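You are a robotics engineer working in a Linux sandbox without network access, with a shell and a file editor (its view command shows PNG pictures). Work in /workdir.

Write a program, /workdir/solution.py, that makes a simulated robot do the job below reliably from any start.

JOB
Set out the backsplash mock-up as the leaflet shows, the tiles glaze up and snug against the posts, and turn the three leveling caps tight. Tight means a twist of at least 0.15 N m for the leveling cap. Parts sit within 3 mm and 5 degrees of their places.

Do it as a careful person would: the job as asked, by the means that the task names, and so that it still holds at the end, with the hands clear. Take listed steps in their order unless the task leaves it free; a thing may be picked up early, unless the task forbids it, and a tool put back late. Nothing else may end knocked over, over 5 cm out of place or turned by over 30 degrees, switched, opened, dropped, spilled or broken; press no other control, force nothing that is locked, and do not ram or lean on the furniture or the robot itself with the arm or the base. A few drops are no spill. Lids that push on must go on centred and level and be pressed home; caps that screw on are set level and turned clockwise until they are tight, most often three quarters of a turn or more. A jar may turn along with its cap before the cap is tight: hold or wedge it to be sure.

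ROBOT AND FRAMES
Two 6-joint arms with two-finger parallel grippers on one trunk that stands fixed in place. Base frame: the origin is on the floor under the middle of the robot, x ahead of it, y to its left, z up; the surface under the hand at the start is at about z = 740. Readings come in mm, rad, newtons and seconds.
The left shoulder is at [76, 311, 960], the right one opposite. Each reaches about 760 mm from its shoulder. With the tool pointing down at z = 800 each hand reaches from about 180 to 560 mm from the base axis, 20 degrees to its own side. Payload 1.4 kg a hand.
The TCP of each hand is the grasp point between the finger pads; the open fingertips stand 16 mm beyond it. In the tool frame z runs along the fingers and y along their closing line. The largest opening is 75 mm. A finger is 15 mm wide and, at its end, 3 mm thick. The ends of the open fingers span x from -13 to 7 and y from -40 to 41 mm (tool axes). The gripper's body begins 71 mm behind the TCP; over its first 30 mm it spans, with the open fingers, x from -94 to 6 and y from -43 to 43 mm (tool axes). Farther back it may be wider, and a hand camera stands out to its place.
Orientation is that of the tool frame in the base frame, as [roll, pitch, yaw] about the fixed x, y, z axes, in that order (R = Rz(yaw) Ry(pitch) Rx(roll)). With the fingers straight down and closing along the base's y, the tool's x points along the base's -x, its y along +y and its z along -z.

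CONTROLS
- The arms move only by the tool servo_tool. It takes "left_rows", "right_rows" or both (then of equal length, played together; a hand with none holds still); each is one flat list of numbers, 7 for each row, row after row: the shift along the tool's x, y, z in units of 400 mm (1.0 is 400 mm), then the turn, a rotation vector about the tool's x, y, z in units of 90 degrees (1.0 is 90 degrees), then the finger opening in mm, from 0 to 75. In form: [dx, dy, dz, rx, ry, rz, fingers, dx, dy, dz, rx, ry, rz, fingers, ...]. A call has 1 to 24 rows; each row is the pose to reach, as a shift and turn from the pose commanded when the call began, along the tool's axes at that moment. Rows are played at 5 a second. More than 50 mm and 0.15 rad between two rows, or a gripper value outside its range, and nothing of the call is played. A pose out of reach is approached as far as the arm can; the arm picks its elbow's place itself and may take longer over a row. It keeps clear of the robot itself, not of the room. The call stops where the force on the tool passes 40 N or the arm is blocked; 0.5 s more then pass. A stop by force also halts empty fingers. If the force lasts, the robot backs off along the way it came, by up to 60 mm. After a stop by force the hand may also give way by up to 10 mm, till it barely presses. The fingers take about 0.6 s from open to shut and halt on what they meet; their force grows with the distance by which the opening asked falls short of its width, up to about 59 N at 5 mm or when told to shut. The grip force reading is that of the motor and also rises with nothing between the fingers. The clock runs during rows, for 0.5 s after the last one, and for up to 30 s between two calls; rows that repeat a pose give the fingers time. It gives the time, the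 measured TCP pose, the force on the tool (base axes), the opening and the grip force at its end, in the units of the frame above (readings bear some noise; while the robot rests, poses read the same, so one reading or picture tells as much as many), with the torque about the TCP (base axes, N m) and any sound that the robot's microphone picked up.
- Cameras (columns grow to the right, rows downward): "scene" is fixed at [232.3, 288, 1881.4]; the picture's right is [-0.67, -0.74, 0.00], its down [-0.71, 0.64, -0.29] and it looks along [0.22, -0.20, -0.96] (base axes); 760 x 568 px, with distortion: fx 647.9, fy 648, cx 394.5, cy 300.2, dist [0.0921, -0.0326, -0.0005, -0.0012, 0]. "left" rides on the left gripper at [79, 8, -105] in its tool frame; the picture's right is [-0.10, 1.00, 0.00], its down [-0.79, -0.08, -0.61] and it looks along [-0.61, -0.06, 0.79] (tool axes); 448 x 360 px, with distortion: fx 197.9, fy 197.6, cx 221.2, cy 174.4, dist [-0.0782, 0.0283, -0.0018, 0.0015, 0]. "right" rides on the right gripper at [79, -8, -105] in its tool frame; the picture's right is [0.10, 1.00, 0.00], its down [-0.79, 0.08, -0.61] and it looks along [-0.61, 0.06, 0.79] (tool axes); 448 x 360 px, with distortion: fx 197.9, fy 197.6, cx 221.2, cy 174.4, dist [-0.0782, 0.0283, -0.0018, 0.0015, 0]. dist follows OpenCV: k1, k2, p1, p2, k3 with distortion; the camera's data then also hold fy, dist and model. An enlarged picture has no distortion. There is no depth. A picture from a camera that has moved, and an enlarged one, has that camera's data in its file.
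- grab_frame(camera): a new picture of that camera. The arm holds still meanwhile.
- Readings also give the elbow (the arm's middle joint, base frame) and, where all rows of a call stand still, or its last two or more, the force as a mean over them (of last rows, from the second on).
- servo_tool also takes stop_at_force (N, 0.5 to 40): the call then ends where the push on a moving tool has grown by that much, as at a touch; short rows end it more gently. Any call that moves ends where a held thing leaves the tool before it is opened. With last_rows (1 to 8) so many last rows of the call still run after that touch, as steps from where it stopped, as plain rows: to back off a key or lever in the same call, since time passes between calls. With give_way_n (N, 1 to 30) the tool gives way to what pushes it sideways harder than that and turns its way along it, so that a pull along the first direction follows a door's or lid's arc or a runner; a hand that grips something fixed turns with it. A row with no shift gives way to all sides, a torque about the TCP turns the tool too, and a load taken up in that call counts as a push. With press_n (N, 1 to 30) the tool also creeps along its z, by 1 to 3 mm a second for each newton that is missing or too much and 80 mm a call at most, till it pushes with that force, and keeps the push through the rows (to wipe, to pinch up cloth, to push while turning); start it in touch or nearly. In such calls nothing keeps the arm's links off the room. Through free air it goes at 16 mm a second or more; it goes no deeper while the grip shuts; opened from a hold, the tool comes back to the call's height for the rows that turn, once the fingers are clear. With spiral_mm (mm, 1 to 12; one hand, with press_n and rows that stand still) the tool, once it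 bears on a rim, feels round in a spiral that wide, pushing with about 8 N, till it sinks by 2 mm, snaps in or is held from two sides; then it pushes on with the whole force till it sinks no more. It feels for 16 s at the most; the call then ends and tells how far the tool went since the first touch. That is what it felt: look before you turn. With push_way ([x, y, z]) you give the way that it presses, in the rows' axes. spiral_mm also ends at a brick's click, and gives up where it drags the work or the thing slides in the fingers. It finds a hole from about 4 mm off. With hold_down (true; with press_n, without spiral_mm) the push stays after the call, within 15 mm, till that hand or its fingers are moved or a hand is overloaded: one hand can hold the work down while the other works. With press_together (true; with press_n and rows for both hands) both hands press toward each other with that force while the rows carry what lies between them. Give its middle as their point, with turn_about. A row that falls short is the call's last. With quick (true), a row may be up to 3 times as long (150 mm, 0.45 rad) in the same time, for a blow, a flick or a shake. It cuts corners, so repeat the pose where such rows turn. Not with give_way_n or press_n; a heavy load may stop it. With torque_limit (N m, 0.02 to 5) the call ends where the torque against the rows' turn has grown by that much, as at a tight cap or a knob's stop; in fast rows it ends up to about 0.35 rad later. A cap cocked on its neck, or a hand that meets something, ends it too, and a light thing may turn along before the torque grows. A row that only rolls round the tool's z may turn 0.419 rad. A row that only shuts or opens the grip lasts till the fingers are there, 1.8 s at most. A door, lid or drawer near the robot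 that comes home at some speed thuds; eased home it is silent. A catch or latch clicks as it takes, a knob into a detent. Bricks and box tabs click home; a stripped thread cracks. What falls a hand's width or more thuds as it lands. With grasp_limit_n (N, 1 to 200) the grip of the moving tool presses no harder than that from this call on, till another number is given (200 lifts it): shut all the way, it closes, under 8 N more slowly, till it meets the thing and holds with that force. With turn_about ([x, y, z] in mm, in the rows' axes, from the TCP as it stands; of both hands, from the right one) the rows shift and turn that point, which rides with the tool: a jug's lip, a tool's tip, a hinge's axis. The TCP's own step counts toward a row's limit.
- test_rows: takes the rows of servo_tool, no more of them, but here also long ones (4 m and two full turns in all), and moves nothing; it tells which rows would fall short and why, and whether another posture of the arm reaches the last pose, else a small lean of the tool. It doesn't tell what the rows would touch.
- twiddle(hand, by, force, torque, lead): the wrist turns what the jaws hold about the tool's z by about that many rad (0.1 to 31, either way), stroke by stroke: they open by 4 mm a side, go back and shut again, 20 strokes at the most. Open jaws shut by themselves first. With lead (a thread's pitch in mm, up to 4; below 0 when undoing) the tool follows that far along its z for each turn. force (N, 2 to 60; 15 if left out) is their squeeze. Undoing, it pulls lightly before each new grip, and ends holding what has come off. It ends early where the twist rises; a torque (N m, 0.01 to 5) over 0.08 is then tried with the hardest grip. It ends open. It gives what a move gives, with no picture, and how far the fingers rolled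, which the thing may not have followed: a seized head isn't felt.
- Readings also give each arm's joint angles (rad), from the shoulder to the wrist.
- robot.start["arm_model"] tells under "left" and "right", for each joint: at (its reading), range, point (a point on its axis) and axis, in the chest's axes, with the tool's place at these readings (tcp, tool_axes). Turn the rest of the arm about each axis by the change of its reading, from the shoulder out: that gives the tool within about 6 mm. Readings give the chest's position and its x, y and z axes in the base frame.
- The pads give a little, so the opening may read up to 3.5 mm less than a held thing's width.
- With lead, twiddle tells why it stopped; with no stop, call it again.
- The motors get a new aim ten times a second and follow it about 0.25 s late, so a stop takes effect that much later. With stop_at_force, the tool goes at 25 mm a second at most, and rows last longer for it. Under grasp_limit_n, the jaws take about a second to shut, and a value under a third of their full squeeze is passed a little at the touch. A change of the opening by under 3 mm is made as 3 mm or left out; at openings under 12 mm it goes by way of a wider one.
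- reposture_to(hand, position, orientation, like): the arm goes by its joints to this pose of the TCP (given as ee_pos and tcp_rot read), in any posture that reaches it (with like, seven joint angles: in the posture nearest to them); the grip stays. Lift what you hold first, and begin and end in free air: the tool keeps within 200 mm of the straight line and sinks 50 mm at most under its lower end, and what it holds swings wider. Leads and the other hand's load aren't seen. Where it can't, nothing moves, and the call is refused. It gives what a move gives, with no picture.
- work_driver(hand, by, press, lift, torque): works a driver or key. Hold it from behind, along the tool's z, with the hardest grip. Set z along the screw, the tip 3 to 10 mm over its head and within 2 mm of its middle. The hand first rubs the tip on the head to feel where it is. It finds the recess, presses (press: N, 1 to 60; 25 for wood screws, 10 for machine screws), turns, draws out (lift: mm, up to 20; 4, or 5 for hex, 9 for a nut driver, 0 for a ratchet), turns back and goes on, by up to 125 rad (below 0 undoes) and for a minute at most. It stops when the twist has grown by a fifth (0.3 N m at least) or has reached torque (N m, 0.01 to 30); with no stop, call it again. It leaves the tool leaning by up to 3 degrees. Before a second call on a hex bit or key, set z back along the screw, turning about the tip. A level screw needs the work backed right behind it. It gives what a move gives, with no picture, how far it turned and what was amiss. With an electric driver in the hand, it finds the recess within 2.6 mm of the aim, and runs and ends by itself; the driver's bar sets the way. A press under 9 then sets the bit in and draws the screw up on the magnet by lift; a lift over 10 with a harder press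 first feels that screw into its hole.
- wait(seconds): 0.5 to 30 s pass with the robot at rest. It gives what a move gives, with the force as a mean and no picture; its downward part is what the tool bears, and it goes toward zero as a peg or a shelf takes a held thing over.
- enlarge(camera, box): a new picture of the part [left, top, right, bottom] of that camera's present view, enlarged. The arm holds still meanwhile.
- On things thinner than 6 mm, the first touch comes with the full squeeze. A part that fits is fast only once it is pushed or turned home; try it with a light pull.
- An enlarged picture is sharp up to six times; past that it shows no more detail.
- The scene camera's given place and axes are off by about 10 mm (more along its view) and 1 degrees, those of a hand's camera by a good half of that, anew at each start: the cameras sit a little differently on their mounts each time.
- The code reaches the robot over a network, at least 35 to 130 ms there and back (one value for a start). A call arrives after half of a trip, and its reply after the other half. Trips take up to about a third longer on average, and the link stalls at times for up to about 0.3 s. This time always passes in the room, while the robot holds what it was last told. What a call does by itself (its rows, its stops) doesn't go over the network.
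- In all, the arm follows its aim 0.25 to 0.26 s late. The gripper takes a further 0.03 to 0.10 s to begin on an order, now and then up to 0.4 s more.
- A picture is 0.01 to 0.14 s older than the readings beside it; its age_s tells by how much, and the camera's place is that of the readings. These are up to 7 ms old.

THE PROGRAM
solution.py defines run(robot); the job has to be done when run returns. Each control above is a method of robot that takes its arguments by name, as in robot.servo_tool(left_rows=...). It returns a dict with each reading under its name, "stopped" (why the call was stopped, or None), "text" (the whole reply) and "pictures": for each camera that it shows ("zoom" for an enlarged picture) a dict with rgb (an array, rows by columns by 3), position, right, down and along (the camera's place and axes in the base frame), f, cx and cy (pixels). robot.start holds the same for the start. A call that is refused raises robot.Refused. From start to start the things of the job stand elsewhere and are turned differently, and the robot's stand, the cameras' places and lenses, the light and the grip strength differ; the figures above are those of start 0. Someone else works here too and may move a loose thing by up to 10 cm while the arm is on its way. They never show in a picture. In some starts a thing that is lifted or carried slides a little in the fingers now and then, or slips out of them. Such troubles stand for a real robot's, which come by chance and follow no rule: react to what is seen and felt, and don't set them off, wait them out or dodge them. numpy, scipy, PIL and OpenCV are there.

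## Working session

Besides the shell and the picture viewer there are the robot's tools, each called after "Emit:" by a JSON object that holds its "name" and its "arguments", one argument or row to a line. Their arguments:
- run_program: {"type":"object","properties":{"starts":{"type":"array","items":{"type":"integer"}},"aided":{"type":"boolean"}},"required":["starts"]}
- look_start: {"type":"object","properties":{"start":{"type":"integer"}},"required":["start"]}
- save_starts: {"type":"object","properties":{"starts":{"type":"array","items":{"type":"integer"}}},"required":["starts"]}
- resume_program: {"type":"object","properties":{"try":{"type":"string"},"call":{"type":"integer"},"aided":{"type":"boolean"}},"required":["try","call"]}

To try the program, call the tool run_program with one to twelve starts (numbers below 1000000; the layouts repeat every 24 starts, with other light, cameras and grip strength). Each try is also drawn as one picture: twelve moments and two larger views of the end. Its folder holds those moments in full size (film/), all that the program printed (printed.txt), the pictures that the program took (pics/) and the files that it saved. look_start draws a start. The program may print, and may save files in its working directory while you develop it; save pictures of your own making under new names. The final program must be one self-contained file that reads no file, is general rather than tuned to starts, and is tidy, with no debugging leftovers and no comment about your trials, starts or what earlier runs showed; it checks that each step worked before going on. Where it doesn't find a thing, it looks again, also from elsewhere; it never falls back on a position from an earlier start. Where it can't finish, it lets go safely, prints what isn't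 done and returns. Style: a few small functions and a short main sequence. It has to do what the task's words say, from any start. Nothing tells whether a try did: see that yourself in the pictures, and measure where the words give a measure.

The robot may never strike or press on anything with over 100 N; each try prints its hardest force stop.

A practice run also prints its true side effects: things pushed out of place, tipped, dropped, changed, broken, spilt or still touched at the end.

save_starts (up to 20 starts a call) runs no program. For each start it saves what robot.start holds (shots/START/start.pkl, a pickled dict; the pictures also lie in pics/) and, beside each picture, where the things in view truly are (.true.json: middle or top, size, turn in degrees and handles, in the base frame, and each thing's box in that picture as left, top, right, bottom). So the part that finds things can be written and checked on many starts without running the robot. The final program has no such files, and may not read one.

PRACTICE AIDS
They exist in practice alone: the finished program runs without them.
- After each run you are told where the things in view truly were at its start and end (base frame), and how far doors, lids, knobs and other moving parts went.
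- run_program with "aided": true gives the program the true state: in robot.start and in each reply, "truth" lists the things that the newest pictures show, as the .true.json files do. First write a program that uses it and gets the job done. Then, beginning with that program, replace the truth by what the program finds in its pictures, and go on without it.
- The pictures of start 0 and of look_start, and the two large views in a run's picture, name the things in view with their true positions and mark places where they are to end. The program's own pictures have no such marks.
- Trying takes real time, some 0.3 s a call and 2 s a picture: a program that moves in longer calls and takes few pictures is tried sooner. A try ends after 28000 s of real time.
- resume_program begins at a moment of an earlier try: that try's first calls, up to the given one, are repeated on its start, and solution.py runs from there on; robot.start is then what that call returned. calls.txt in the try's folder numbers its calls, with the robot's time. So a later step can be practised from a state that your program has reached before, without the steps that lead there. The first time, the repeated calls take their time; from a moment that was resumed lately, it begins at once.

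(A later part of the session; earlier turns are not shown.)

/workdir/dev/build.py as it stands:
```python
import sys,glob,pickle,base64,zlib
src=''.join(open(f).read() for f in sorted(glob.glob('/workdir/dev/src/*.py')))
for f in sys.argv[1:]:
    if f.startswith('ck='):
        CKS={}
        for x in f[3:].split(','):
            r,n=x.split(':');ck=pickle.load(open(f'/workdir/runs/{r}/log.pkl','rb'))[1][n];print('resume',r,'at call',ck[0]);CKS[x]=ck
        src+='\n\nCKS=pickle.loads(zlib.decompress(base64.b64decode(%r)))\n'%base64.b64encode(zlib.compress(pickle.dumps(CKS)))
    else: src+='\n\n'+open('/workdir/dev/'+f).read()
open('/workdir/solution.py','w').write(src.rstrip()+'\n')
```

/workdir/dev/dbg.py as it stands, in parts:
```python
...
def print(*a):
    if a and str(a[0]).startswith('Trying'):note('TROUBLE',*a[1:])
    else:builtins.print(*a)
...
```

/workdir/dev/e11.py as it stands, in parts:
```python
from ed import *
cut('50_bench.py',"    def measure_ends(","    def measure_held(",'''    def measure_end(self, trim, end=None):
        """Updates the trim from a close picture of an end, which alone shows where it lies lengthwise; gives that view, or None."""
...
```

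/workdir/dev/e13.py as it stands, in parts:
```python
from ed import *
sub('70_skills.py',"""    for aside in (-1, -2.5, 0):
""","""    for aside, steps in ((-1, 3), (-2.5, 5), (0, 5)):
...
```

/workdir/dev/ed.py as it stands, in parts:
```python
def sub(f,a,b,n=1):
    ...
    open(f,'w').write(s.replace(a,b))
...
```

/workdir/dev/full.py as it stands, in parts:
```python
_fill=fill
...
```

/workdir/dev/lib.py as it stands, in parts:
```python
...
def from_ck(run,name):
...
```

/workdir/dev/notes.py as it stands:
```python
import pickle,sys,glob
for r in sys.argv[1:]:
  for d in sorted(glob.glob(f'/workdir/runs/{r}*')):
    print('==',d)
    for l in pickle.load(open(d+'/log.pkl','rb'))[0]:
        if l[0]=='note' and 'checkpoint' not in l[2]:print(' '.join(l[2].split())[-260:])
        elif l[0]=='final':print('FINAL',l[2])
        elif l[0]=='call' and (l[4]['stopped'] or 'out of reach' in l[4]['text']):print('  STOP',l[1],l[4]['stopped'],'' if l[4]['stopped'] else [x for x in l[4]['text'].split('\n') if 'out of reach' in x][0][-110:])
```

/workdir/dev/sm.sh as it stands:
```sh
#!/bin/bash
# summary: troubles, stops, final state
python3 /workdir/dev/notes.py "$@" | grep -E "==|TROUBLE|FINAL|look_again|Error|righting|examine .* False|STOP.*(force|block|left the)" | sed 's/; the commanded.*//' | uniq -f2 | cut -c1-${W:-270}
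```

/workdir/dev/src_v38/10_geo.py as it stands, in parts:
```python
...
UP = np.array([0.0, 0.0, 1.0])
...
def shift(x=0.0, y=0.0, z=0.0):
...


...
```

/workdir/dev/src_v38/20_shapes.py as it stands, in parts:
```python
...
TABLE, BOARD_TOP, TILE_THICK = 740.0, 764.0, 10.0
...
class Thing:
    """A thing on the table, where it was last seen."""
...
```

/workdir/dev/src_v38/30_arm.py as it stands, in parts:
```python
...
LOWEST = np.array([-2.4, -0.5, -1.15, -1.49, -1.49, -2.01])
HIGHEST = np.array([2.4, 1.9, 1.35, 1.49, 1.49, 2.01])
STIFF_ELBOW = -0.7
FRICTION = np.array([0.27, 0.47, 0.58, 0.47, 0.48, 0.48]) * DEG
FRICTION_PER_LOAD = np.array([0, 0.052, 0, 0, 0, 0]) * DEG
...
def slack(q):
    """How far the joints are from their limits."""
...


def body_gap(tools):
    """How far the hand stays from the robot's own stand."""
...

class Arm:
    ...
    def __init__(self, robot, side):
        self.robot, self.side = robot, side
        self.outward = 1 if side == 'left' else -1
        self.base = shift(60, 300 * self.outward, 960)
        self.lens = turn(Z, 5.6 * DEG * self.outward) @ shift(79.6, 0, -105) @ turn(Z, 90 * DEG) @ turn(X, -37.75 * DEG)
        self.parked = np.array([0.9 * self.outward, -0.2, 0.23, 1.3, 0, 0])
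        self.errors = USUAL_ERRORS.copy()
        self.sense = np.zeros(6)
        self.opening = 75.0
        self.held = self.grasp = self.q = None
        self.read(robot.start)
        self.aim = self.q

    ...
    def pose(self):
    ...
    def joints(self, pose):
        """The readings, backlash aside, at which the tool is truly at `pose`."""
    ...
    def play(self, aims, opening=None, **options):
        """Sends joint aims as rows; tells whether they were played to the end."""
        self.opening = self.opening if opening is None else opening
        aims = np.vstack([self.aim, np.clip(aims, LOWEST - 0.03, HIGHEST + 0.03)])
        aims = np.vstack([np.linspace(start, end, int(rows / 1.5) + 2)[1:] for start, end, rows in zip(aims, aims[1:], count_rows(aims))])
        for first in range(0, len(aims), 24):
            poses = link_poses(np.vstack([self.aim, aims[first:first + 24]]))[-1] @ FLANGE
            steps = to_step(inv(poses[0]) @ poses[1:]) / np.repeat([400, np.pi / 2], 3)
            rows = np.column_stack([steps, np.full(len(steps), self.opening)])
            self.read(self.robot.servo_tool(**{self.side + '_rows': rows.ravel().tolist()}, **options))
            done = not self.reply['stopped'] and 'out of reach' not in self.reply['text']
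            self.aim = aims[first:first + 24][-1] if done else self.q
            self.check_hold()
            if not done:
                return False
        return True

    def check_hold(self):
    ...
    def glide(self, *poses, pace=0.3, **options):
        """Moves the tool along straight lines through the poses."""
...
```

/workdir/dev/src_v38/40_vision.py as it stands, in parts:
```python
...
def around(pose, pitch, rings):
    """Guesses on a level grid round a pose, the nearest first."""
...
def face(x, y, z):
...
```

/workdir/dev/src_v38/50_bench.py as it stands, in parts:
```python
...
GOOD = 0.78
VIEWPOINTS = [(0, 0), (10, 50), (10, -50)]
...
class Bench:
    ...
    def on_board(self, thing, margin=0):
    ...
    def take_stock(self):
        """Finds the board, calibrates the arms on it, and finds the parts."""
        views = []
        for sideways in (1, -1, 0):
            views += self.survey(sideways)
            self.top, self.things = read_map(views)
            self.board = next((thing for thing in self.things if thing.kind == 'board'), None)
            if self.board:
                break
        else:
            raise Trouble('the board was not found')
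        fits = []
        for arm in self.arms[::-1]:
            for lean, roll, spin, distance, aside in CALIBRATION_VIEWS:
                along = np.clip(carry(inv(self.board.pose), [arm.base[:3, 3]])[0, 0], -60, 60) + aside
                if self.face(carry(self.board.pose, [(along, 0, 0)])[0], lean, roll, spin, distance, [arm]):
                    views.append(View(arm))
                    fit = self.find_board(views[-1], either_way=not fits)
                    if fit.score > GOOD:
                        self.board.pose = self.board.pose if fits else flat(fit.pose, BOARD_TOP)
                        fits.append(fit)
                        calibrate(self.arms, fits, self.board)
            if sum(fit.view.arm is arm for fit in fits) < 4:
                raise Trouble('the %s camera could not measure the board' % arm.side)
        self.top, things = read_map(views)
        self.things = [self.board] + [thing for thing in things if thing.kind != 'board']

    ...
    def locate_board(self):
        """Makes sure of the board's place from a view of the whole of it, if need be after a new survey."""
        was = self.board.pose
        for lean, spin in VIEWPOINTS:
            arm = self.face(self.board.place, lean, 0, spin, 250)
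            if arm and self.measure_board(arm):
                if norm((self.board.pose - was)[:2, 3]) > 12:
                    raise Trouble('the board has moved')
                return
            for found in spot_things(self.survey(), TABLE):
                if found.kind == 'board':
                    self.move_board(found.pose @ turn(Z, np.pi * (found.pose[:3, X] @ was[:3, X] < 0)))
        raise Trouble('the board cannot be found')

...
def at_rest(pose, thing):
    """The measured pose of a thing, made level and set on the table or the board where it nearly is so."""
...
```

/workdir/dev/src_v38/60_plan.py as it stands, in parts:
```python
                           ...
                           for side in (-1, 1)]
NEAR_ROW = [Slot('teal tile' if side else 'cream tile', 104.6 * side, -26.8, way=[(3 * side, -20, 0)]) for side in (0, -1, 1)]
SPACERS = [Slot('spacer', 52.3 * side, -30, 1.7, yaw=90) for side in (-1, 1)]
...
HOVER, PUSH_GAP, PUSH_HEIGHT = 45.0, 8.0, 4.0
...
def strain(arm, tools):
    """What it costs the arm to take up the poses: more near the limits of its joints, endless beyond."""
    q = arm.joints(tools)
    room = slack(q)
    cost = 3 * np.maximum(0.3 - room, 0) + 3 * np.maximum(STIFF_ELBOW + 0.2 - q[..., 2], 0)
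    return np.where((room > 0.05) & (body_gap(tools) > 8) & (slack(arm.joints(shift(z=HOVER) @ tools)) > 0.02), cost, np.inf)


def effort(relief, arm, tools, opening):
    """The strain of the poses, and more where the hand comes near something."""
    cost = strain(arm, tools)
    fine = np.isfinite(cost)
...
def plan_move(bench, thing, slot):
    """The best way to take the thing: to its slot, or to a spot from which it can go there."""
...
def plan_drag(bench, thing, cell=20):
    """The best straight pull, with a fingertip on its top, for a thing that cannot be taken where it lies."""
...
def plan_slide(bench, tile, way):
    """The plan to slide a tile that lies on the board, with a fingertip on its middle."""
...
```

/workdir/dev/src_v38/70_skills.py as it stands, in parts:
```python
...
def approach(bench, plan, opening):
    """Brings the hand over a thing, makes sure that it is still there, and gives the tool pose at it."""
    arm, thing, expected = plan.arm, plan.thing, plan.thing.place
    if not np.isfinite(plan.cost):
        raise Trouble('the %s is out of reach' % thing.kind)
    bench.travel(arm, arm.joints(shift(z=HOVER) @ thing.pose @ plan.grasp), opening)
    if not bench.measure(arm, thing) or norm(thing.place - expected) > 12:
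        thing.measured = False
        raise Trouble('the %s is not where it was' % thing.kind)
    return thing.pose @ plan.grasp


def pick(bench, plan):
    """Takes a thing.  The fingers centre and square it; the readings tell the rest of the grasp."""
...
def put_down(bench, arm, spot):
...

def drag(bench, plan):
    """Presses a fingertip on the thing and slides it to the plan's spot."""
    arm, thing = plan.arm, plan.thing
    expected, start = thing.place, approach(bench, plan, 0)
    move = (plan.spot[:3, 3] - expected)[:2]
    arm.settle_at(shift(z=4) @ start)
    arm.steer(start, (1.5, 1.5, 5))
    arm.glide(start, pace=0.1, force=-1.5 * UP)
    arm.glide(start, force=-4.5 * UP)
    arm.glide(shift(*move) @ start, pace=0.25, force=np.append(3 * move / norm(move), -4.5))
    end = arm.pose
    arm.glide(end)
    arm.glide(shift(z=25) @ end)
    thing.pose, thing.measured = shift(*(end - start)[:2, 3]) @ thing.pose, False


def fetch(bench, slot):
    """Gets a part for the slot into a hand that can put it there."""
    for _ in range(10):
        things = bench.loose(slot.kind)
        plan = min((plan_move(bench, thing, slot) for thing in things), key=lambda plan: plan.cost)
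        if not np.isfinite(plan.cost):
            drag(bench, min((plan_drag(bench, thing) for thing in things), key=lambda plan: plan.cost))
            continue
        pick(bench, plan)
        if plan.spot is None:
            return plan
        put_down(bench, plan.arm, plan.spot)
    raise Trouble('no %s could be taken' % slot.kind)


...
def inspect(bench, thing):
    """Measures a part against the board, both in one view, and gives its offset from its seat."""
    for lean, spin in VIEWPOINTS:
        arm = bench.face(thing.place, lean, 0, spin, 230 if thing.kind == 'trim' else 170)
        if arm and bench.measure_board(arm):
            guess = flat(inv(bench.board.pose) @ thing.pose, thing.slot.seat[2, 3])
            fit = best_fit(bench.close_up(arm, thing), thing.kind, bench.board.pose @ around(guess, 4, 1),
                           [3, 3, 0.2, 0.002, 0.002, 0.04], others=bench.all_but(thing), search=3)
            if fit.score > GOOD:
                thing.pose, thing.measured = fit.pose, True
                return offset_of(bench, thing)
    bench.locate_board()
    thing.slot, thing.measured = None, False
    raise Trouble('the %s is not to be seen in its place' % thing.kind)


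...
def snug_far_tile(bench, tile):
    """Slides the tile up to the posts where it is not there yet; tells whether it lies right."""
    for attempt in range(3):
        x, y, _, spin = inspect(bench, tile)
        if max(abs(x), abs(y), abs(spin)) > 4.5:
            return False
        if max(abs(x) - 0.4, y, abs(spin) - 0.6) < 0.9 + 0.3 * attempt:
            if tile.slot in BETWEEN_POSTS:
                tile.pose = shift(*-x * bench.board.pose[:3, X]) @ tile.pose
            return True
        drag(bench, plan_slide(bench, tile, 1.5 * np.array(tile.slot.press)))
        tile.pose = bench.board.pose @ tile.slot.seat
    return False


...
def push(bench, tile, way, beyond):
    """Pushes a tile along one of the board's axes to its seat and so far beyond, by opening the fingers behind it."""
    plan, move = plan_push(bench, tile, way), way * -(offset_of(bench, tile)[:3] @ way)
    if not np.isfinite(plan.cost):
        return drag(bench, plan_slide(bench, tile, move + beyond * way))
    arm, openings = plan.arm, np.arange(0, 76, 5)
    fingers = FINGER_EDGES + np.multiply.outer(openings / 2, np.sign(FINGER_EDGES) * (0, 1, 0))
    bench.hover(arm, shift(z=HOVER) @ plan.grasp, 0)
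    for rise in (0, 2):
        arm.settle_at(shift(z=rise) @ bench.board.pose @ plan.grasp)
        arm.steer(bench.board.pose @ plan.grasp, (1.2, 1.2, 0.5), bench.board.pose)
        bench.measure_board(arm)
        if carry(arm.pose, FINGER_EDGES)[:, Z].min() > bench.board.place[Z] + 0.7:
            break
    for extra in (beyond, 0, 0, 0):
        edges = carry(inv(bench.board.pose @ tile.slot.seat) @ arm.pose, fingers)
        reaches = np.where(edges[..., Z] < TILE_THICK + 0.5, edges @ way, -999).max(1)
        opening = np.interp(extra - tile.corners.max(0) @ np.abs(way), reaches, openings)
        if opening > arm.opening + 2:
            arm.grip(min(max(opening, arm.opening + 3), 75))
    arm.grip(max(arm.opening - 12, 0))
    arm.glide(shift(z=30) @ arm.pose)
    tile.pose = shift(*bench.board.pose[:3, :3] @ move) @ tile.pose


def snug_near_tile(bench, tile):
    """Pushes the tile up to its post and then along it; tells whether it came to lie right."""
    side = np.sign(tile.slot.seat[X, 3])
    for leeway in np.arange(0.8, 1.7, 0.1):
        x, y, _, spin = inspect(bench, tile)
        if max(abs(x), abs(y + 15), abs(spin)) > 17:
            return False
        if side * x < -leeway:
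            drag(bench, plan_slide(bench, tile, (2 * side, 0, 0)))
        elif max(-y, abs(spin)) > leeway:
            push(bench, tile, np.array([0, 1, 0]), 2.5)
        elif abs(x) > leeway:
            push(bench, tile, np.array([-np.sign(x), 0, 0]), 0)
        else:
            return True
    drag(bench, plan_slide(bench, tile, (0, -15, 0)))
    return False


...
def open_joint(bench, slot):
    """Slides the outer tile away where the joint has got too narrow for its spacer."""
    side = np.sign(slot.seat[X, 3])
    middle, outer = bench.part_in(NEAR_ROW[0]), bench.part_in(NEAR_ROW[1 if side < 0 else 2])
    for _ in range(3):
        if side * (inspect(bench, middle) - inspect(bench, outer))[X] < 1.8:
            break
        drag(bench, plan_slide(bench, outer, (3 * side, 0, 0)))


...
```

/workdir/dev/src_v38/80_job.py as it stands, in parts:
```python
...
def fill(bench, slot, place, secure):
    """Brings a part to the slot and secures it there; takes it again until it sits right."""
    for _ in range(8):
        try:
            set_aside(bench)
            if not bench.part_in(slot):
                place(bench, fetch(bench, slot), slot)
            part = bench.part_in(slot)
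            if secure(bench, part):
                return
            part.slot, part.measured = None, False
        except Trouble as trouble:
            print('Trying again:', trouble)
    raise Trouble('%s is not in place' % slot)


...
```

```bash
cd /workdir/dev; cat > e14.py <<'E'
from ed import *
# elbow
sub('30_arm',"STIFF_ELBOW = -0.7\n","STIFF_ELBOW, TAUT_ELBOW = -0.7, -0.9\n")
sub('30_arm',"        self.opening = 75.0\n","        self.opening, self.straightest = 75.0, LOWEST[2]\n")
sub('30_arm',"""            self.check_hold()
            if not done:
                return False
""","""            if 'force' in str(self.reply['stopped']) and self.q[2] < TAUT_ELBOW:
                self.straightest = max(self.straightest, self.q[2] + 0.04)
            self.check_hold()
            if not done:
                return False
""")
sub('60_plan','''    """What it costs the arm to take up the poses: more near the limits of its joints, endless beyond."""
    q = arm.joints(tools)
    room = slack(q)
    cost = 3 * np.maximum(0.3 - room, 0) + 3 * np.maximum(STIFF_ELBOW + 0.2 - q[..., 2], 0)
    return np.where((room > 0.05) & (body_gap(tools) > 8) & (slack(arm.joints(shift(z=HOVER) @ tools)) > 0.02), cost, np.inf)
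''','''    """What it costs the arm to take up the poses: more near the limits of its joints, endless beyond.

    With a nearly straight elbow the joints' friction reads as a force that can stop the arm.
    """
    q = arm.joints(tools)
    room, elbow = slack(q), q[..., 2]
    cost = 3 * np.maximum(0.3 - room, 0) + 3 * np.maximum(STIFF_ELBOW + 0.2 - elbow, 0) + 35 * np.maximum(TAUT_ELBOW - elbow, 0)
    fine = (room > 0.05) & (elbow > arm.straightest) & (slack(arm.joints(shift(z=HOVER) @ tools)) > 0.02)
    return np.where(fine & (body_gap(tools) > 8), cost, np.inf)
''')
# phantom on the board
sub('50_bench',"""        if fit.score > GOOD:
            thing.pose, thing.measured = at_rest(fit.pose, thing), True
        return fit.score > GOOD
""","""        printed = fit.pose[Z, 3] < BOARD_TOP - 5 and self.on_board(Thing(thing.kind, fit.pose), -5)
        if fit.score > GOOD and not printed:
            thing.pose, thing.measured = at_rest(fit.pose, thing), True
        return fit.score > GOOD and not printed
""")
sub('50_bench',"[thing for thing in things if thing.kind != 'board']","[thing for thing in things if thing.kind != 'board' and not self.on_board(thing)]")
# slides
sub('70_skills','''def drag(bench, plan):
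    """Presses a fingertip on the thing and slides it to the plan's spot."""''','''def drag(bench, plan, press=4.5):
    """Presses a fingertip on the thing and slides it to the plan's spot."""''')
sub('70_skills',"force=-4.5 * UP)\n    arm.glide(shift(*move) @ start, pace=0.25, force=np.append(3 * move / norm(move), -4.5))",
"force=-press * UP)\n    arm.glide(shift(*move) @ start, pace=0.25, force=np.append((1 + 0.45 * press) * move / norm(move), -press))")
sub('70_skills','''def fetch(bench, slot):''','''def slide(bench, tile, way):
    """Drags a tile that lies on the board by a shift in the board's frame."""
    plan = plan_slide(bench, tile, way)
    drag(bench, plan, press=7)
    tile.pose = plan.spot


def fetch(bench, slot):''')
sub('70_skills',"""        if not np.isfinite(plan.cost):
            drag(bench, min((plan_drag(bench, thing) for thing in things), key=lambda plan: plan.cost))
            continue
        pick(bench, plan)
        if plan.spot is None:
            return plan
        put_down(bench, plan.arm, plan.spot)
""","""        if np.isfinite(plan.cost):
            pick(bench, plan)
            if plan.spot is None:
                return plan
            put_down(bench, plan.arm, plan.spot)
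        elif 'tile' in slot.kind and bench.on_board(plan.thing):
            slide(bench, plan.thing, (0, 12 * np.sign((inv(bench.board.pose) @ plan.thing.pose)[Y, 3]), 0))
        else:
            drag(bench, min((plan_drag(bench, thing) for thing in things), key=lambda plan: plan.cost))
""")
sub('70_skills',"drag(bench, plan_slide(bench, tile, 1.5 * np.array(tile.slot.press)))","slide(bench, tile, 1.5 * np.array(tile.slot.press))")
sub('70_skills',"return drag(bench, plan_slide(bench, tile, move + beyond * way))","return slide(bench, tile, move + beyond * way)")
sub('70_skills',"drag(bench, plan_slide(bench, tile, (2 * side, 0, 0)))","slide(bench, tile, (2 * side, 0, 0))")
sub('70_skills',"    drag(bench, plan_slide(bench, tile, (0, -15, 0)))\n    return False","    return False")
sub('70_skills',"drag(bench, plan_slide(bench, outer, (3 * side, 0, 0)))","slide(bench, outer, (3 * side, 0, 0))")
sub('70_skills',"    for lean, spin in VIEWPOINTS:\n        arm = bench.face(thing.place, lean, 0, spin, 230 if thing.kind == 'trim' else 170)",
"    for rings, (lean, spin) in enumerate(VIEWPOINTS, 1):\n        arm = bench.face(thing.place, lean, 0, spin, 170)")
sub('70_skills',"around(guess, 4, 1),\n                           [3, 3, 0.2","around(guess, 4, rings),\n                           [3, 3, 0.2")
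sub('60_plan',"way=[(3 * side, -20, 0)]","way=[(3.6 * side, -20, 0)]")
sub('80_job',"for _ in range(8):","for _ in range(12):")
E
python3 e14.py; cat ed.py lib.py t37.py; grep -n "inspect(" src/* | grep -c trim
```

```text
def sub(f,a,b,n=1):
    f='/workdir/dev/'+(f if '/' in f or not f[0].isdigit() else 'src/'+f)
    s=open(f).read(); assert s.count(a)==n,(f,a,s.count(a))
    open(f,'w').write(s.replace(a,b))
def cut(f,a,b,new):
    f='/workdir/dev/'+(f if '/' in f or not f[0].isdigit() else 'src/'+f)
    s=open(f).read(); i=s.index(a); j=s.index(b,i+1) if b else len(s)
    open(f,'w').write(s[:i]+new+s[j:])
import glob,pickle,json,sys
from util import mont
for _f in sorted(glob.glob('/workdir/dev/src/*.py')): exec(compile(open(_f).read(),_f,'exec'))
np.set_printoptions(precision=2,suppress=True,linewidth=190)
class Fake:
    def __init__(s,start): s.start=start
def mkview(d,arms):
    v=View.__new__(View);v.arm=arms[d['side']!='left'];v.q=d['q'];v.sense=d['sense'];v.width=d['width'];v.rgb=d['rgb'].astype(np.float32);v.f=d['f'];v.centre=d['centre'];v.tag=d['tag'];v.d=d;return v
def load(run):
    s,L=pickle.load(open(f'/workdir/runs/{run}/log.pkl','rb'));arms=[Arm(Fake(s),x) for x in('left','right')]
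    return s,arms,[mkview(d,arms) for d in L if 'rgb' in d]
KIND={'tile mock-up board':'board','cream half tile':'half tile','teal subway tile':'teal tile','cream subway tile':'cream tile','joint spacer':'spacer','edge trim':'trim','leveling cap':'cap'}
def tpose(t): return shift(*t['centre'][:2],764 if 'board' in t['name'] else 740)@turn(Z,t['yaw']*DEG)
def truth(s): return [Thing(KIND[t['name']],tpose(t)) for t in {(t['name'],tuple(t['centre'])):t for t in s['truth']}.values()]
def show(v,fits=(),k=2,gam=.8):
    im=cv2.resize(np.uint8(255*(v.rgb/255)**gam),None,fx=k,fy=k,interpolation=cv2.INTER_CUBIC)
    for f in fits:
        if not hasattr(f,'points'):continue
        for p,h in zip(v.pixels(carry(f.seen,f.points)),f.hits): cv2.circle(im,tuple(np.int32((p+.5)*k)),0 if k<2 else 1,(0,255,0) if h else (255,0,255),-1)
    return im
def replay(run):
    d=glob.glob(f'/workdir/runs/{run}')[0];L,CK=pickle.load(open(d+'/log.pkl','rb'));s=pickle.load(open('/workdir/shots/0/start.pkl','rb'))
    vs=[l for l in L if l[0]=='view'];files=sorted(glob.glob(d+'/pics/*_zoom.png'),key=lambda f:int(f.split('/')[-1].split('_')[0]))[-len(vs):]
    def get(n):
        i=[l[1] for l in vs].index(n);x=vs[i][2];a=Arm(Fake(s),x['side']);a.errors=x['errors'];a.q,a.sense,a.width=x['q'],x['sense'],x['width']
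        v=mkview(dict(x,rgb=cv2.cvtColor(cv2.imread(files[i]),cv2.COLOR_BGR2RGB),tag=n),[a,a]);v.n=n;return v
    return L,CK,get
def st(p): return to_step(p)*[1,1,1,1/DEG,1/DEG,1/DEG]
def from_ck(run,name):
    ALL=FAR_ROW+NEAR_ROW+SPACERS+[TRIM]+CAPS
    n,d=pickle.load(open(f'/workdir/runs/{run}/log.pkl','rb'))[1][name];b=Bench(Fake(pickle.load(open('/workdir/shots/0/start.pkl','rb'))));b.top=Solid(d['top'])
    for k,p,c,s,m in d['things']:
        t=Thing(k,p,None if c is None else [Solid(c)]);t.slot=None if s is None else ALL[s];t.measured=m;b.things.append(t)
    b.board=b.things[0];b.done=[t.slot for t in b.things if t.slot]
    for a,x in zip(b.arms,d['arms']):vars(a).update(x)
    return b
from t34 import *
# plan costs for all parts of all layouts
for k in range(12):
    b=bench_of(k);out=[];t0=time.time()
    for s in SLOTS:
        ts=[t for t in b.things if t.kind==s.kind and not t.slot]
        if not ts:out.append(s.kind[:2]+' none');continue
        p=min((plan_move(b,t,s) for t in ts),key=lambda p:p.cost)
        if not np.isfinite(p.cost):p=min((plan_drag(b,t) for t in ts),key=lambda p:p.cost);tag='D'
        else:tag='s'*(p.spot is not None)
        t=p.thing;t.slot=s;t.pose=b.board.pose@s.seat
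        pl=min(placing_costs(Relief(b.all_but(t)),a,b.board,s,squared(s.kind,grasps(s.kind)[0])).min() for a in b.arms)
        out.append('%s %s%.1f'%(s.kind[:2],tag,p.cost)+('' if pl<1 else '(P%.1f)'%pl)+('/%.1f'%plan_turning(b,t).cost if s in CAPS else ''))
    print(k,' '.join(out),'%.0fs'%(time.time()-t0))
0Traceback (most recent call last):
  File "/workdir/dev/e14.py", line 3, in <module>
    sub('30_arm',"STIFF_ELBOW = -0.7\n","STIFF_ELBOW, TAUT_ELBOW = -0.7, -0.9\n")
    ~~~^^^^^^^^^^^^^^^^^^^^^^^^^^^^^^^^^^^^^^^^^^^^^^^^^^^^^^^^^^^^^^^^^^^^^^^^^^
  File "/workdir/dev/ed.py", line 3, in sub
    s=open(f).read(); assert s.count(a)==n,(f,a,s.count(a))
      ~~~~^^^
FileNotFoundError: [Errno 2] No such file or directory: '/workdir/dev/src/30_arm'
```

```bash
cd /workdir/dev; sed -i "s#else 'src/'+f)#else 'src/'+f.replace('.py','')+'.py')#" ed.py; python3 e14.py; cat > t44.py <<'E'
from lib import *
def fix(b):
    for a in b.arms:a.straightest=LOWEST[2]
    return b
b=fix(from_ck('038_start16','8'))
for t in b.things:
    if t.kind=='spacer' and not t.slot:
        for lim in (-1.15,-1.0,-0.95,-0.9):
            b.arms[1].straightest=lim
            p=plan_move(b,t,SPACERS[0]);print(lim,t.place,round(p.cost,2),p.spot is not None,p.arm.joints(t.pose@p.grasp),'lean',np.degrees(np.arccos(-p.grasp[2,2])).round(),'spin',np.degrees(np.arctan2(p.grasp[0,1],p.grasp[1,1])).round())
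E
python3 t44.py; timeout 500 python3 t37.py 2>&1 | cut -c1-200
```

```text
-1.15 [ 712.59 -227.19  742.78] 3.19 False [ 0.04  1.31 -0.84  0.27  0.5  -0.54] lean 50.0 spin -168.0
-1.0 [ 712.59 -227.19  742.78] 3.19 False [ 0.04  1.31 -0.84  0.27  0.5  -0.54] lean 50.0 spin -168.0
-0.95 [ 712.59 -227.19  742.78] 3.19 False [ 0.04  1.31 -0.84  0.27  0.5  -0.54] lean 50.0 spin -168.0
-0.9 [ 712.59 -227.19  742.78] 3.19 False [ 0.04  1.31 -0.84  0.27  0.5  -0.54] lean 50.0 spin -168.0
0 te 0.5 te 0.9 ha s2.0 ha s3.1 cr 0.5 te 0.4 te 1.8 sp 1.5 sp 1.8 tr 0.0 ca 0.3/1.3 ca 0.8/0.8 ca 0.1/1.3 13s
1 te 0.4 te 1.6 ha 2.0 ha 0.3 cr 0.8 te 0.9 te D2.6 sp 1.5 sp 1.8 tr 0.0 ca 0.2/1.4 ca 0.4/0.9 ca 0.0/1.1 14s
2 te 0.2 te s2.0 ha 0.6 ha 0.8 cr 0.8 te 0.8 te 2.4 sp 0.1 sp 6.1 tr 2.1 ca 0.0/1.2 ca 0.2/1.5 ca 0.0/1.1 17s
3 te 0.0 te s2.0 ha 2.8(P1.7) ha D9.7 cr 1.7 te D1.9 te D3.8 sp 0.0 sp 0.0 tr D5.4 ca 0.0/1.1 ca 0.0/1.1 ca 0.2/1.4 19s
4 te 0.3 te 0.6 ha 1.0 ha 0.3 cr 0.8 te 0.7 te 2.5 sp 0.0 sp 0.7 tr D4.7 ca 0.0/1.2 ca 0.2/1.8 ca 0.0/1.1 15s
5 te 0.6 te 0.9 ha 1.2 ha s2.5 cr 0.8 te 0.6 te D1.9 sp 0.0 sp 0.0 tr 3.1 ca 0.1/1.3 ca 0.3/1.3 ca 0.0/1.1 18s
6 te 0.0 te 0.3 ha s2.1 ha 0.3 cr 0.4 te 0.7 te 0.9 sp 0.2 sp 1.5 tr D4.3 ca 0.0/0.9 ca 0.1/0.8 ca 0.2/1.4 18s
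7 te 0.7 te 0.6 ha 1.6 ha D5.4 cr 0.8 te 2.0 te D2.4 sp 1.4 sp 1.7 tr 2.4 ca 0.1/1.3 ca 0.3/1.4 ca 0.0/1.2 16s
8 te 0.0 te 0.4 ha s2.0 ha s3.3 cr 0.4 te 0.4 te 1.4 sp 0.0 sp 0.2 tr 1.8 ca 0.1/0.9 ca 0.5/0.8 ca 0.2/1.6 16s
9 te 2.1(P1.4) te s4.3(P1.4) ha s3.2 ha 0.9 cr 0.8 te 1.9 te D2.3 sp 0.3 sp 0.3 tr D6.7 ca 0.4/1.8 ca 0.7/1.4 ca 0.3/2.0 17s
10 te 0.2 te 0.5 ha s2.2 ha 0.6 cr 0.4 te 0.5 te 1.2 sp 0.3 sp 0.9 tr 3.0 ca 0.2/1.2 ca 0.5/0.8 ca 0.2/1.8 12s
11 te 1.9 te s2.2 ha 2.2 ha D4.3 cr 0.8 te 0.6 te 1.7 sp 0.5 sp 1.6 tr D5.2 ca 0.2/1.4 ca 0.4/1.5 ca 0.0/1.1 17s
```

```bash
cd /workdir/dev; cat >> lib.py <<'E'
_fc=from_ck
def from_ck(run,name):
    b=_fc(run,name)
    for a in b.arms:a.straightest=getattr(a,'straightest',LOWEST[2])
    return b
E
python3 build.py dbg.py full.py
```

```text
(no output)
```

Emit:
{"name": "run_program", "arguments": {
  "starts": [18,19,20,21,22,23]
}}

```text
start 18: the program ran to its end; ended at 3484 s after 2160 calls; force stops 0; side effects: none; picture: runs/039_start18/film.png
truly, at the start (base frame, mm): tile mock-up board middle [512.0, -97.0, 769.0], turned 101.0 degrees; cream half tile middle [714.0, -472.0, 745.0], turned 44.0 degrees; teal subway tile middle [409.0, 205.0, 745.0], turned -146.0 degrees; teal subway tile middle [616.0, 421.0, 745.0], turned -98.0 degrees; cream half tile middle [622.0, -475.0, 745.0], turned 169.0 degrees; teal subway tile middle [644.0, 277.0, 745.0], turned 34.0 degrees; cream subway tile middle [529.0, 198.0, 745.0], turned 86.0 degrees; teal subway tile middle [380.0, 383.0, 745.0], turned 101.0 degrees; joint spacer middle [348.0, -540.0, 752.0], turned -70.0 degrees; joint spacer middle [493.0, -515.0, 752.0], turned -49.0 degrees; edge trim middle [688.0,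 9.0, 745.0], turned 82.0 degrees; leveling cap middle [360.0, -197.0, 757.0], turned -98.0 degrees; leveling cap middle [452.0, -426.0, 757.0], turned 170.0 degrees; leveling cap middle [379.0, -465.0, 757.0], turned -110.0 degrees
truly, at the end (base frame, mm): tile mock-up board middle [512.0, -97.0, 769.0], turned 101.0 degrees; cream half tile middle [461.0, 25.0, 769.0], turned 101.0 degrees; teal subway tile middle [495.0, -153.0, 769.0], turned -80.0 degrees; teal subway tile middle [321.0, 411.0, 745.0], turned -77.0 degrees; cream half tile middle [510.0, -230.0, 769.0], turned -79.0 degrees; teal subway tile middle [644.0, 277.0, 745.0], turned 34.0 degrees; cream subway tile middle [539.0, -92.0, 769.0], turned 100.0 degrees; teal subway tile middle [476.0, -51.0, 769.0], turned -79.0 degrees; joint spacer middle [348.0, -540.0, 752.0], turned -70.0 degrees; joint spacer middle [493.0, -515.0, 752.0], turned -49.0 degrees; edge trim middle [688.0, 9.0, 745.0], turned 82.0 degrees; leveling cap middle [360.0, -197.0, 757.0], turned -98.0 degrees; leveling cap middle [452.0, -426.0, 757.0], turned 170.0 degrees; leveling cap middle [379.0, -465.0, 757.0], turned -110.0 degrees
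Stopped: the teal tile at (-105, -27) on the board is not in place.  Not done: the teal tile at (-105, -27) on the board; the teal tile at (105, -27) on the board; the spacer at (-52, -30) on the board; the spacer at (52, -30) on the board; the trim at (0, -60) on the board; the cap at (0, 0) on the board; the cap at (-104, 0) on the board; the cap at (104, 0) on the board.
calls 2159 t 3483.8

start 19: the program ran to its end; ended at 1951 s after 905 calls; force stops 0; side effects: none; picture: runs/039_start19/film.png
truly, at the start (base frame, mm): tile mock-up board middle [468.0, -20.0, 769.0], turned -90.0 degrees; cream half tile middle [588.0, -394.0, 745.0], turned -120.0 degrees; teal subway tile middle [401.0, 252.0, 745.0], turned -90.0 degrees; teal subway tile middle [444.0, 396.0, 745.0], turned 108.0 degrees; cream half tile middle [486.0, -420.0, 745.0], turned -40.0 degrees; teal subway tile middle [611.0, 242.0, 745.0], turned -126.0 degrees; cream subway tile middle [498.0, 269.0, 745.0], turned -93.0 degrees; teal subway tile middle [275.0, 235.0, 745.0], turned -80.0 degrees; joint spacer middle [357.0, -158.0, 752.0], turned 121.0 degrees; joint spacer middle [648.0, -100.0, 752.0], turned -173.0 degrees; edge trim middle [584.0, -80.0, 745.0], turned -94.0 degrees; leveling cap middle [324.0, -215.0, 757.0], turned 122.0 degrees; leveling cap middle [361.0, -312.0, 757.0], turned -96.0 degrees; leveling cap middle [377.0, -448.0, 757.0], turned -116.0 degrees
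truly, at the end (base frame, mm): tile mock-up board middle [469.0, -21.0, 769.0], turned -90.0 degrees; cream half tile middle [495.0, -151.0, 769.0], turned -90.0 degrees; teal subway tile middle [442.0, 85.0, 769.0], turned -90.0 degrees; teal subway tile middle [496.0, 31.0, 769.0], turned 90.0 degrees; cream half tile middle [496.0, 110.0, 769.0], turned 91.0 degrees; teal subway tile middle [441.0, -124.0, 769.0], turned 89.0 degrees; cream subway tile middle [442.0, -20.0, 769.0], turned 89.0 degrees; teal subway tile middle [496.0, -73.0, 769.0], turned -91.0 degrees; joint spacer middle [437.0, -72.0, 778.0], turned 90.0 degrees; joint spacer middle [437.0, 32.0, 778.0], turned -92.0 degrees; edge trim middle [409.0, -21.0, 769.0], turned -90.0 degrees; leveling cap middle [468.0, -125.0, 791.0], turned -158.0 degrees; leveling cap middle [469.0, 83.0, 791.0], turned 66.0 degrees; leveling cap middle [469.0, -21.0, 791.0], turned 35.0 degrees
calls 904 t 1951.2

start 20: the program ran to its end; ended at 2174 s after 993 calls; force stops 0; side effects: none; picture: runs/039_start20/film.png
truly, at the start (base frame, mm): tile mock-up board middle [512.0, -13.0, 769.0], turned -95.0 degrees; cream half tile middle [506.0, -485.0, 745.0], turned -94.0 degrees; teal subway tile middle [301.0, 330.0, 745.0], turned 7.0 degrees; teal subway tile middle [622.0, 476.0, 745.0], turned -50.0 degrees; cream half tile middle [426.0, -326.0, 745.0], turned -117.0 degrees; teal subway tile middle [589.0, 327.0, 745.0], turned 105.0 degrees; cream subway tile middle [448.0, 270.0, 745.0], turned -72.0 degrees; teal subway tile middle [418.0, 465.0, 745.0], turned -65.0 degrees; joint spacer middle [317.0, -473.0, 752.0], turned -179.0 degrees; joint spacer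 middle [372.0, -475.0, 752.0], turned -73.0 degrees; edge trim middle [659.0, 174.0, 745.0], turned -87.0 degrees; leveling cap middle [327.0, -171.0, 757.0], turned -70.0 degrees; leveling cap middle [354.0, -241.0, 757.0], turned -22.0 degrees; leveling cap middle [422.0, -403.0, 757.0], turned -173.0 degrees
truly, at the end (base frame, mm): tile mock-up board middle [511.0, -13.0, 769.0], turned -95.0 degrees; cream half tile middle [551.0, 113.0, 769.0], turned 84.0 degrees; teal subway tile middle [534.0, -68.0, 769.0], turned 84.0 degrees; teal subway tile middle [474.0, -116.0, 769.0], turned -95.0 degrees; cream half tile middle [526.0, -145.0, 769.0], turned -96.0 degrees; teal subway tile middle [494.0, 93.0, 769.0], turned 84.0 degrees; cream subway tile middle [484.0, -12.0, 769.0], turned -95.0 degrees; teal subway tile middle [543.0, 36.0, 769.0], turned -95.0 degrees; joint spacer middle [487.0, 40.0, 778.0], turned -95.0 degrees; joint spacer middle [476.0, -64.0, 778.0], turned -95.0 degrees; edge trim middle [451.0, -7.0, 769.0], turned 84.0 degrees; leveling cap middle [521.0, 90.0, 791.0], turned -20.0 degrees; leveling cap middle [501.0, -117.0, 791.0], turned -25.0 degrees; leveling cap middle [511.0, -13.0, 791.0], turned -24.0 degrees
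calls 992 t 2173.6

start 21: the program ran to its end; ended at 2486 s after 1135 calls; force stops 0; side effects: none; picture: runs/039_start21/film.png
truly, at the start (base frame, mm): tile mock-up board middle [509.0, 8.0, 769.0], turned -87.0 degrees; cream half tile middle [541.0, -327.0, 745.0], turned 22.0 degrees; teal subway tile middle [278.0, 231.0, 745.0], turned 125.0 degrees; teal subway tile middle [517.0, 457.0, 745.0], turned 76.0 degrees; cream half tile middle [511.0, -444.0, 745.0], turned 109.0 degrees; teal subway tile middle [657.0, 375.0, 745.0], turned 65.0 degrees; cream subway tile middle [447.0, 272.0, 745.0], turned -107.0 degrees; teal subway tile middle [348.0, 381.0, 745.0], turned -179.0 degrees; joint spacer middle [627.0, -322.0, 752.0], turned -145.0 degrees; joint spacer middle [304.0, -120.0, 752.0], turned 55.0 degrees; edge trim middle [673.0, 37.0, 745.0], turned 88.0 degrees; leveling cap middle [367.0, -146.0, 757.0], turned 116.0 degrees; leveling cap middle [350.0, -294.0, 757.0], turned -159.0 degrees; leveling cap middle [302.0, -458.0, 757.0], turned -82.0 degrees
truly, at the end (base frame, mm): tile mock-up board middle [507.0, 8.0, 769.0], turned -87.0 degrees; cream half tile middle [528.0, 139.0, 769.0], turned -87.0 degrees; teal subway tile middle [536.0, -43.0, 769.0], turned 92.0 degrees; teal subway tile middle [531.0, 61.0, 769.0], turned -87.0 degrees; cream half tile middle [540.0, -121.0, 769.0], turned -87.0 degrees; teal subway tile middle [485.0, -98.0, 769.0], turned -87.0 degrees; cream subway tile middle [480.0, 6.0, 769.0], turned 93.0 degrees; teal subway tile middle [474.0, 112.0, 769.0], turned 93.0 degrees; joint spacer middle [474.0, 59.0, 778.0], turned -87.0 degrees; joint spacer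 middle [480.0, -46.0, 778.0], turned -87.0 degrees; edge trim middle [447.0, 5.0, 769.0], turned -87.0 degrees; leveling cap middle [507.0, 8.0, 791.0], turned -169.0 degrees; leveling cap middle [502.0, 112.0, 791.0], turned -17.0 degrees; leveling cap middle [512.0, -96.0, 791.0], turned -7.0 degrees
calls 1134 t 2485.7

start 22: the program ran to its end; ended at 1960 s after 924 calls; force stops 0; side effects: none; picture: runs/039_start22/film.png
truly, at the start (base frame, mm): tile mock-up board middle [491.0, -71.0, 769.0], turned -92.0 degrees; cream half tile middle [482.0, -518.0, 745.0], turned -11.0 degrees; teal subway tile middle [411.0, 187.0, 745.0], turned -103.0 degrees; teal subway tile middle [531.0, 388.0, 745.0], turned 83.0 degrees; cream half tile middle [441.0, -309.0, 745.0], turned 126.0 degrees; teal subway tile middle [669.0, 294.0, 745.0], turned 51.0 degrees; cream subway tile middle [647.0, 150.0, 745.0], turned -70.0 degrees; teal subway tile middle [391.0, 347.0, 745.0], turned -43.0 degrees; joint spacer middle [350.0, -30.0, 752.0], turned -135.0 degrees; joint spacer middle [721.0, -200.0, 752.0], turned -92.0 degrees; edge trim middle [675.0, -106.0, 745.0], turned -91.0 degrees; leveling cap middle [361.0, -270.0, 757.0], turned -83.0 degrees; leveling cap middle [239.0, -289.0, 757.0], turned 149.0 degrees; leveling cap middle [482.0, -428.0, 757.0], turned 168.0 degrees
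truly, at the end (base frame, mm): tile mock-up board middle [489.0, -72.0, 769.0], turned -92.0 degrees; cream half tile middle [521.0, 57.0, 769.0], turned 88.0 degrees; teal subway tile middle [518.0, -21.0, 769.0], turned -92.0 degrees; teal subway tile middle [466.0, 34.0, 769.0], turned -92.0 degrees; cream half tile middle [512.0, -203.0, 769.0], turned 89.0 degrees; teal subway tile middle [459.0, -176.0, 769.0], turned -92.0 degrees; cream subway tile middle [463.0, -72.0, 769.0], turned -92.0 degrees; teal subway tile middle [515.0, -125.0, 769.0], turned -92.0 degrees; joint spacer middle [459.0, -123.0, 778.0], turned -92.0 degrees; joint spacer middle [460.0, -19.0, 778.0], turned -93.0 degrees; edge trim middle [430.0, -70.0, 769.0], turned -92.0 degrees; leveling cap middle [493.0, 32.0, 791.0], turned 55.0 degrees; leveling cap middle [486.0, -176.0, 791.0], turned 18.0 degrees; leveling cap middle [489.0, -72.0, 791.0], turned -19.0 degrees
calls 923 t 1960.3

start 23: the program ran to its end; ended at 2064 s after 926 calls; force stops 0; side effects: none; picture: runs/039_start23/film.png
truly, at the start (base frame, mm): tile mock-up board middle [496.0, -65.0, 769.0], turned -86.0 degrees; cream half tile middle [703.0, -449.0, 745.0], turned 131.0 degrees; teal subway tile middle [337.0, 131.0, 745.0], turned -64.0 degrees; teal subway tile middle [568.0, 325.0, 745.0], turned 66.0 degrees; cream half tile middle [521.0, -451.0, 745.0], turned -68.0 degrees; teal subway tile middle [741.0, 202.0, 745.0], turned -161.0 degrees; cream subway tile middle [564.0, 191.0, 745.0], turned -90.0 degrees; teal subway tile middle [296.0, 314.0, 745.0], turned 84.0 degrees; joint spacer middle [413.0, -520.0, 752.0], turned -174.0 degrees; joint spacer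 middle [625.0, -287.0, 749.0], turned -127.0 degrees; edge trim middle [625.0, -12.0, 745.0], turned 94.0 degrees; leveling cap middle [354.0, -242.0, 757.0], turned -147.0 degrees; leveling cap middle [275.0, -301.0, 757.0], turned 69.0 degrees; leveling cap middle [416.0, -347.0, 757.0], turned 98.0 degrees
truly, at the end (base frame, mm): tile mock-up board middle [494.0, -66.0, 769.0], turned -86.0 degrees; cream half tile middle [530.0, -193.0, 769.0], turned -86.0 degrees; teal subway tile middle [525.0, -116.0, 769.0], turned -87.0 degrees; teal subway tile middle [517.0, -12.0, 769.0], turned -86.0 degrees; cream half tile middle [512.0, 66.0, 769.0], turned 94.0 degrees; teal subway tile middle [475.0, -172.0, 769.0], turned 94.0 degrees; cream subway tile middle [467.0, -68.0, 769.0], turned -86.0 degrees; teal subway tile middle [460.0, 37.0, 769.0], turned -86.0 degrees; joint spacer middle [469.0, -121.0, 778.0], turned -86.0 degrees; joint spacer middle [458.0, -17.0, 778.0], turned 94.0 degrees; edge trim middle [435.0, -70.0, 769.0], turned 94.0 degrees; leveling cap middle [487.0, 38.0, 791.0], turned -23.0 degrees; leveling cap middle [502.0, -169.0, 791.0], turned 153.0 degrees; leveling cap middle [494.0, -66.0, 791.0], turned -144.0 degrees
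calls 925 t 2064.1
```

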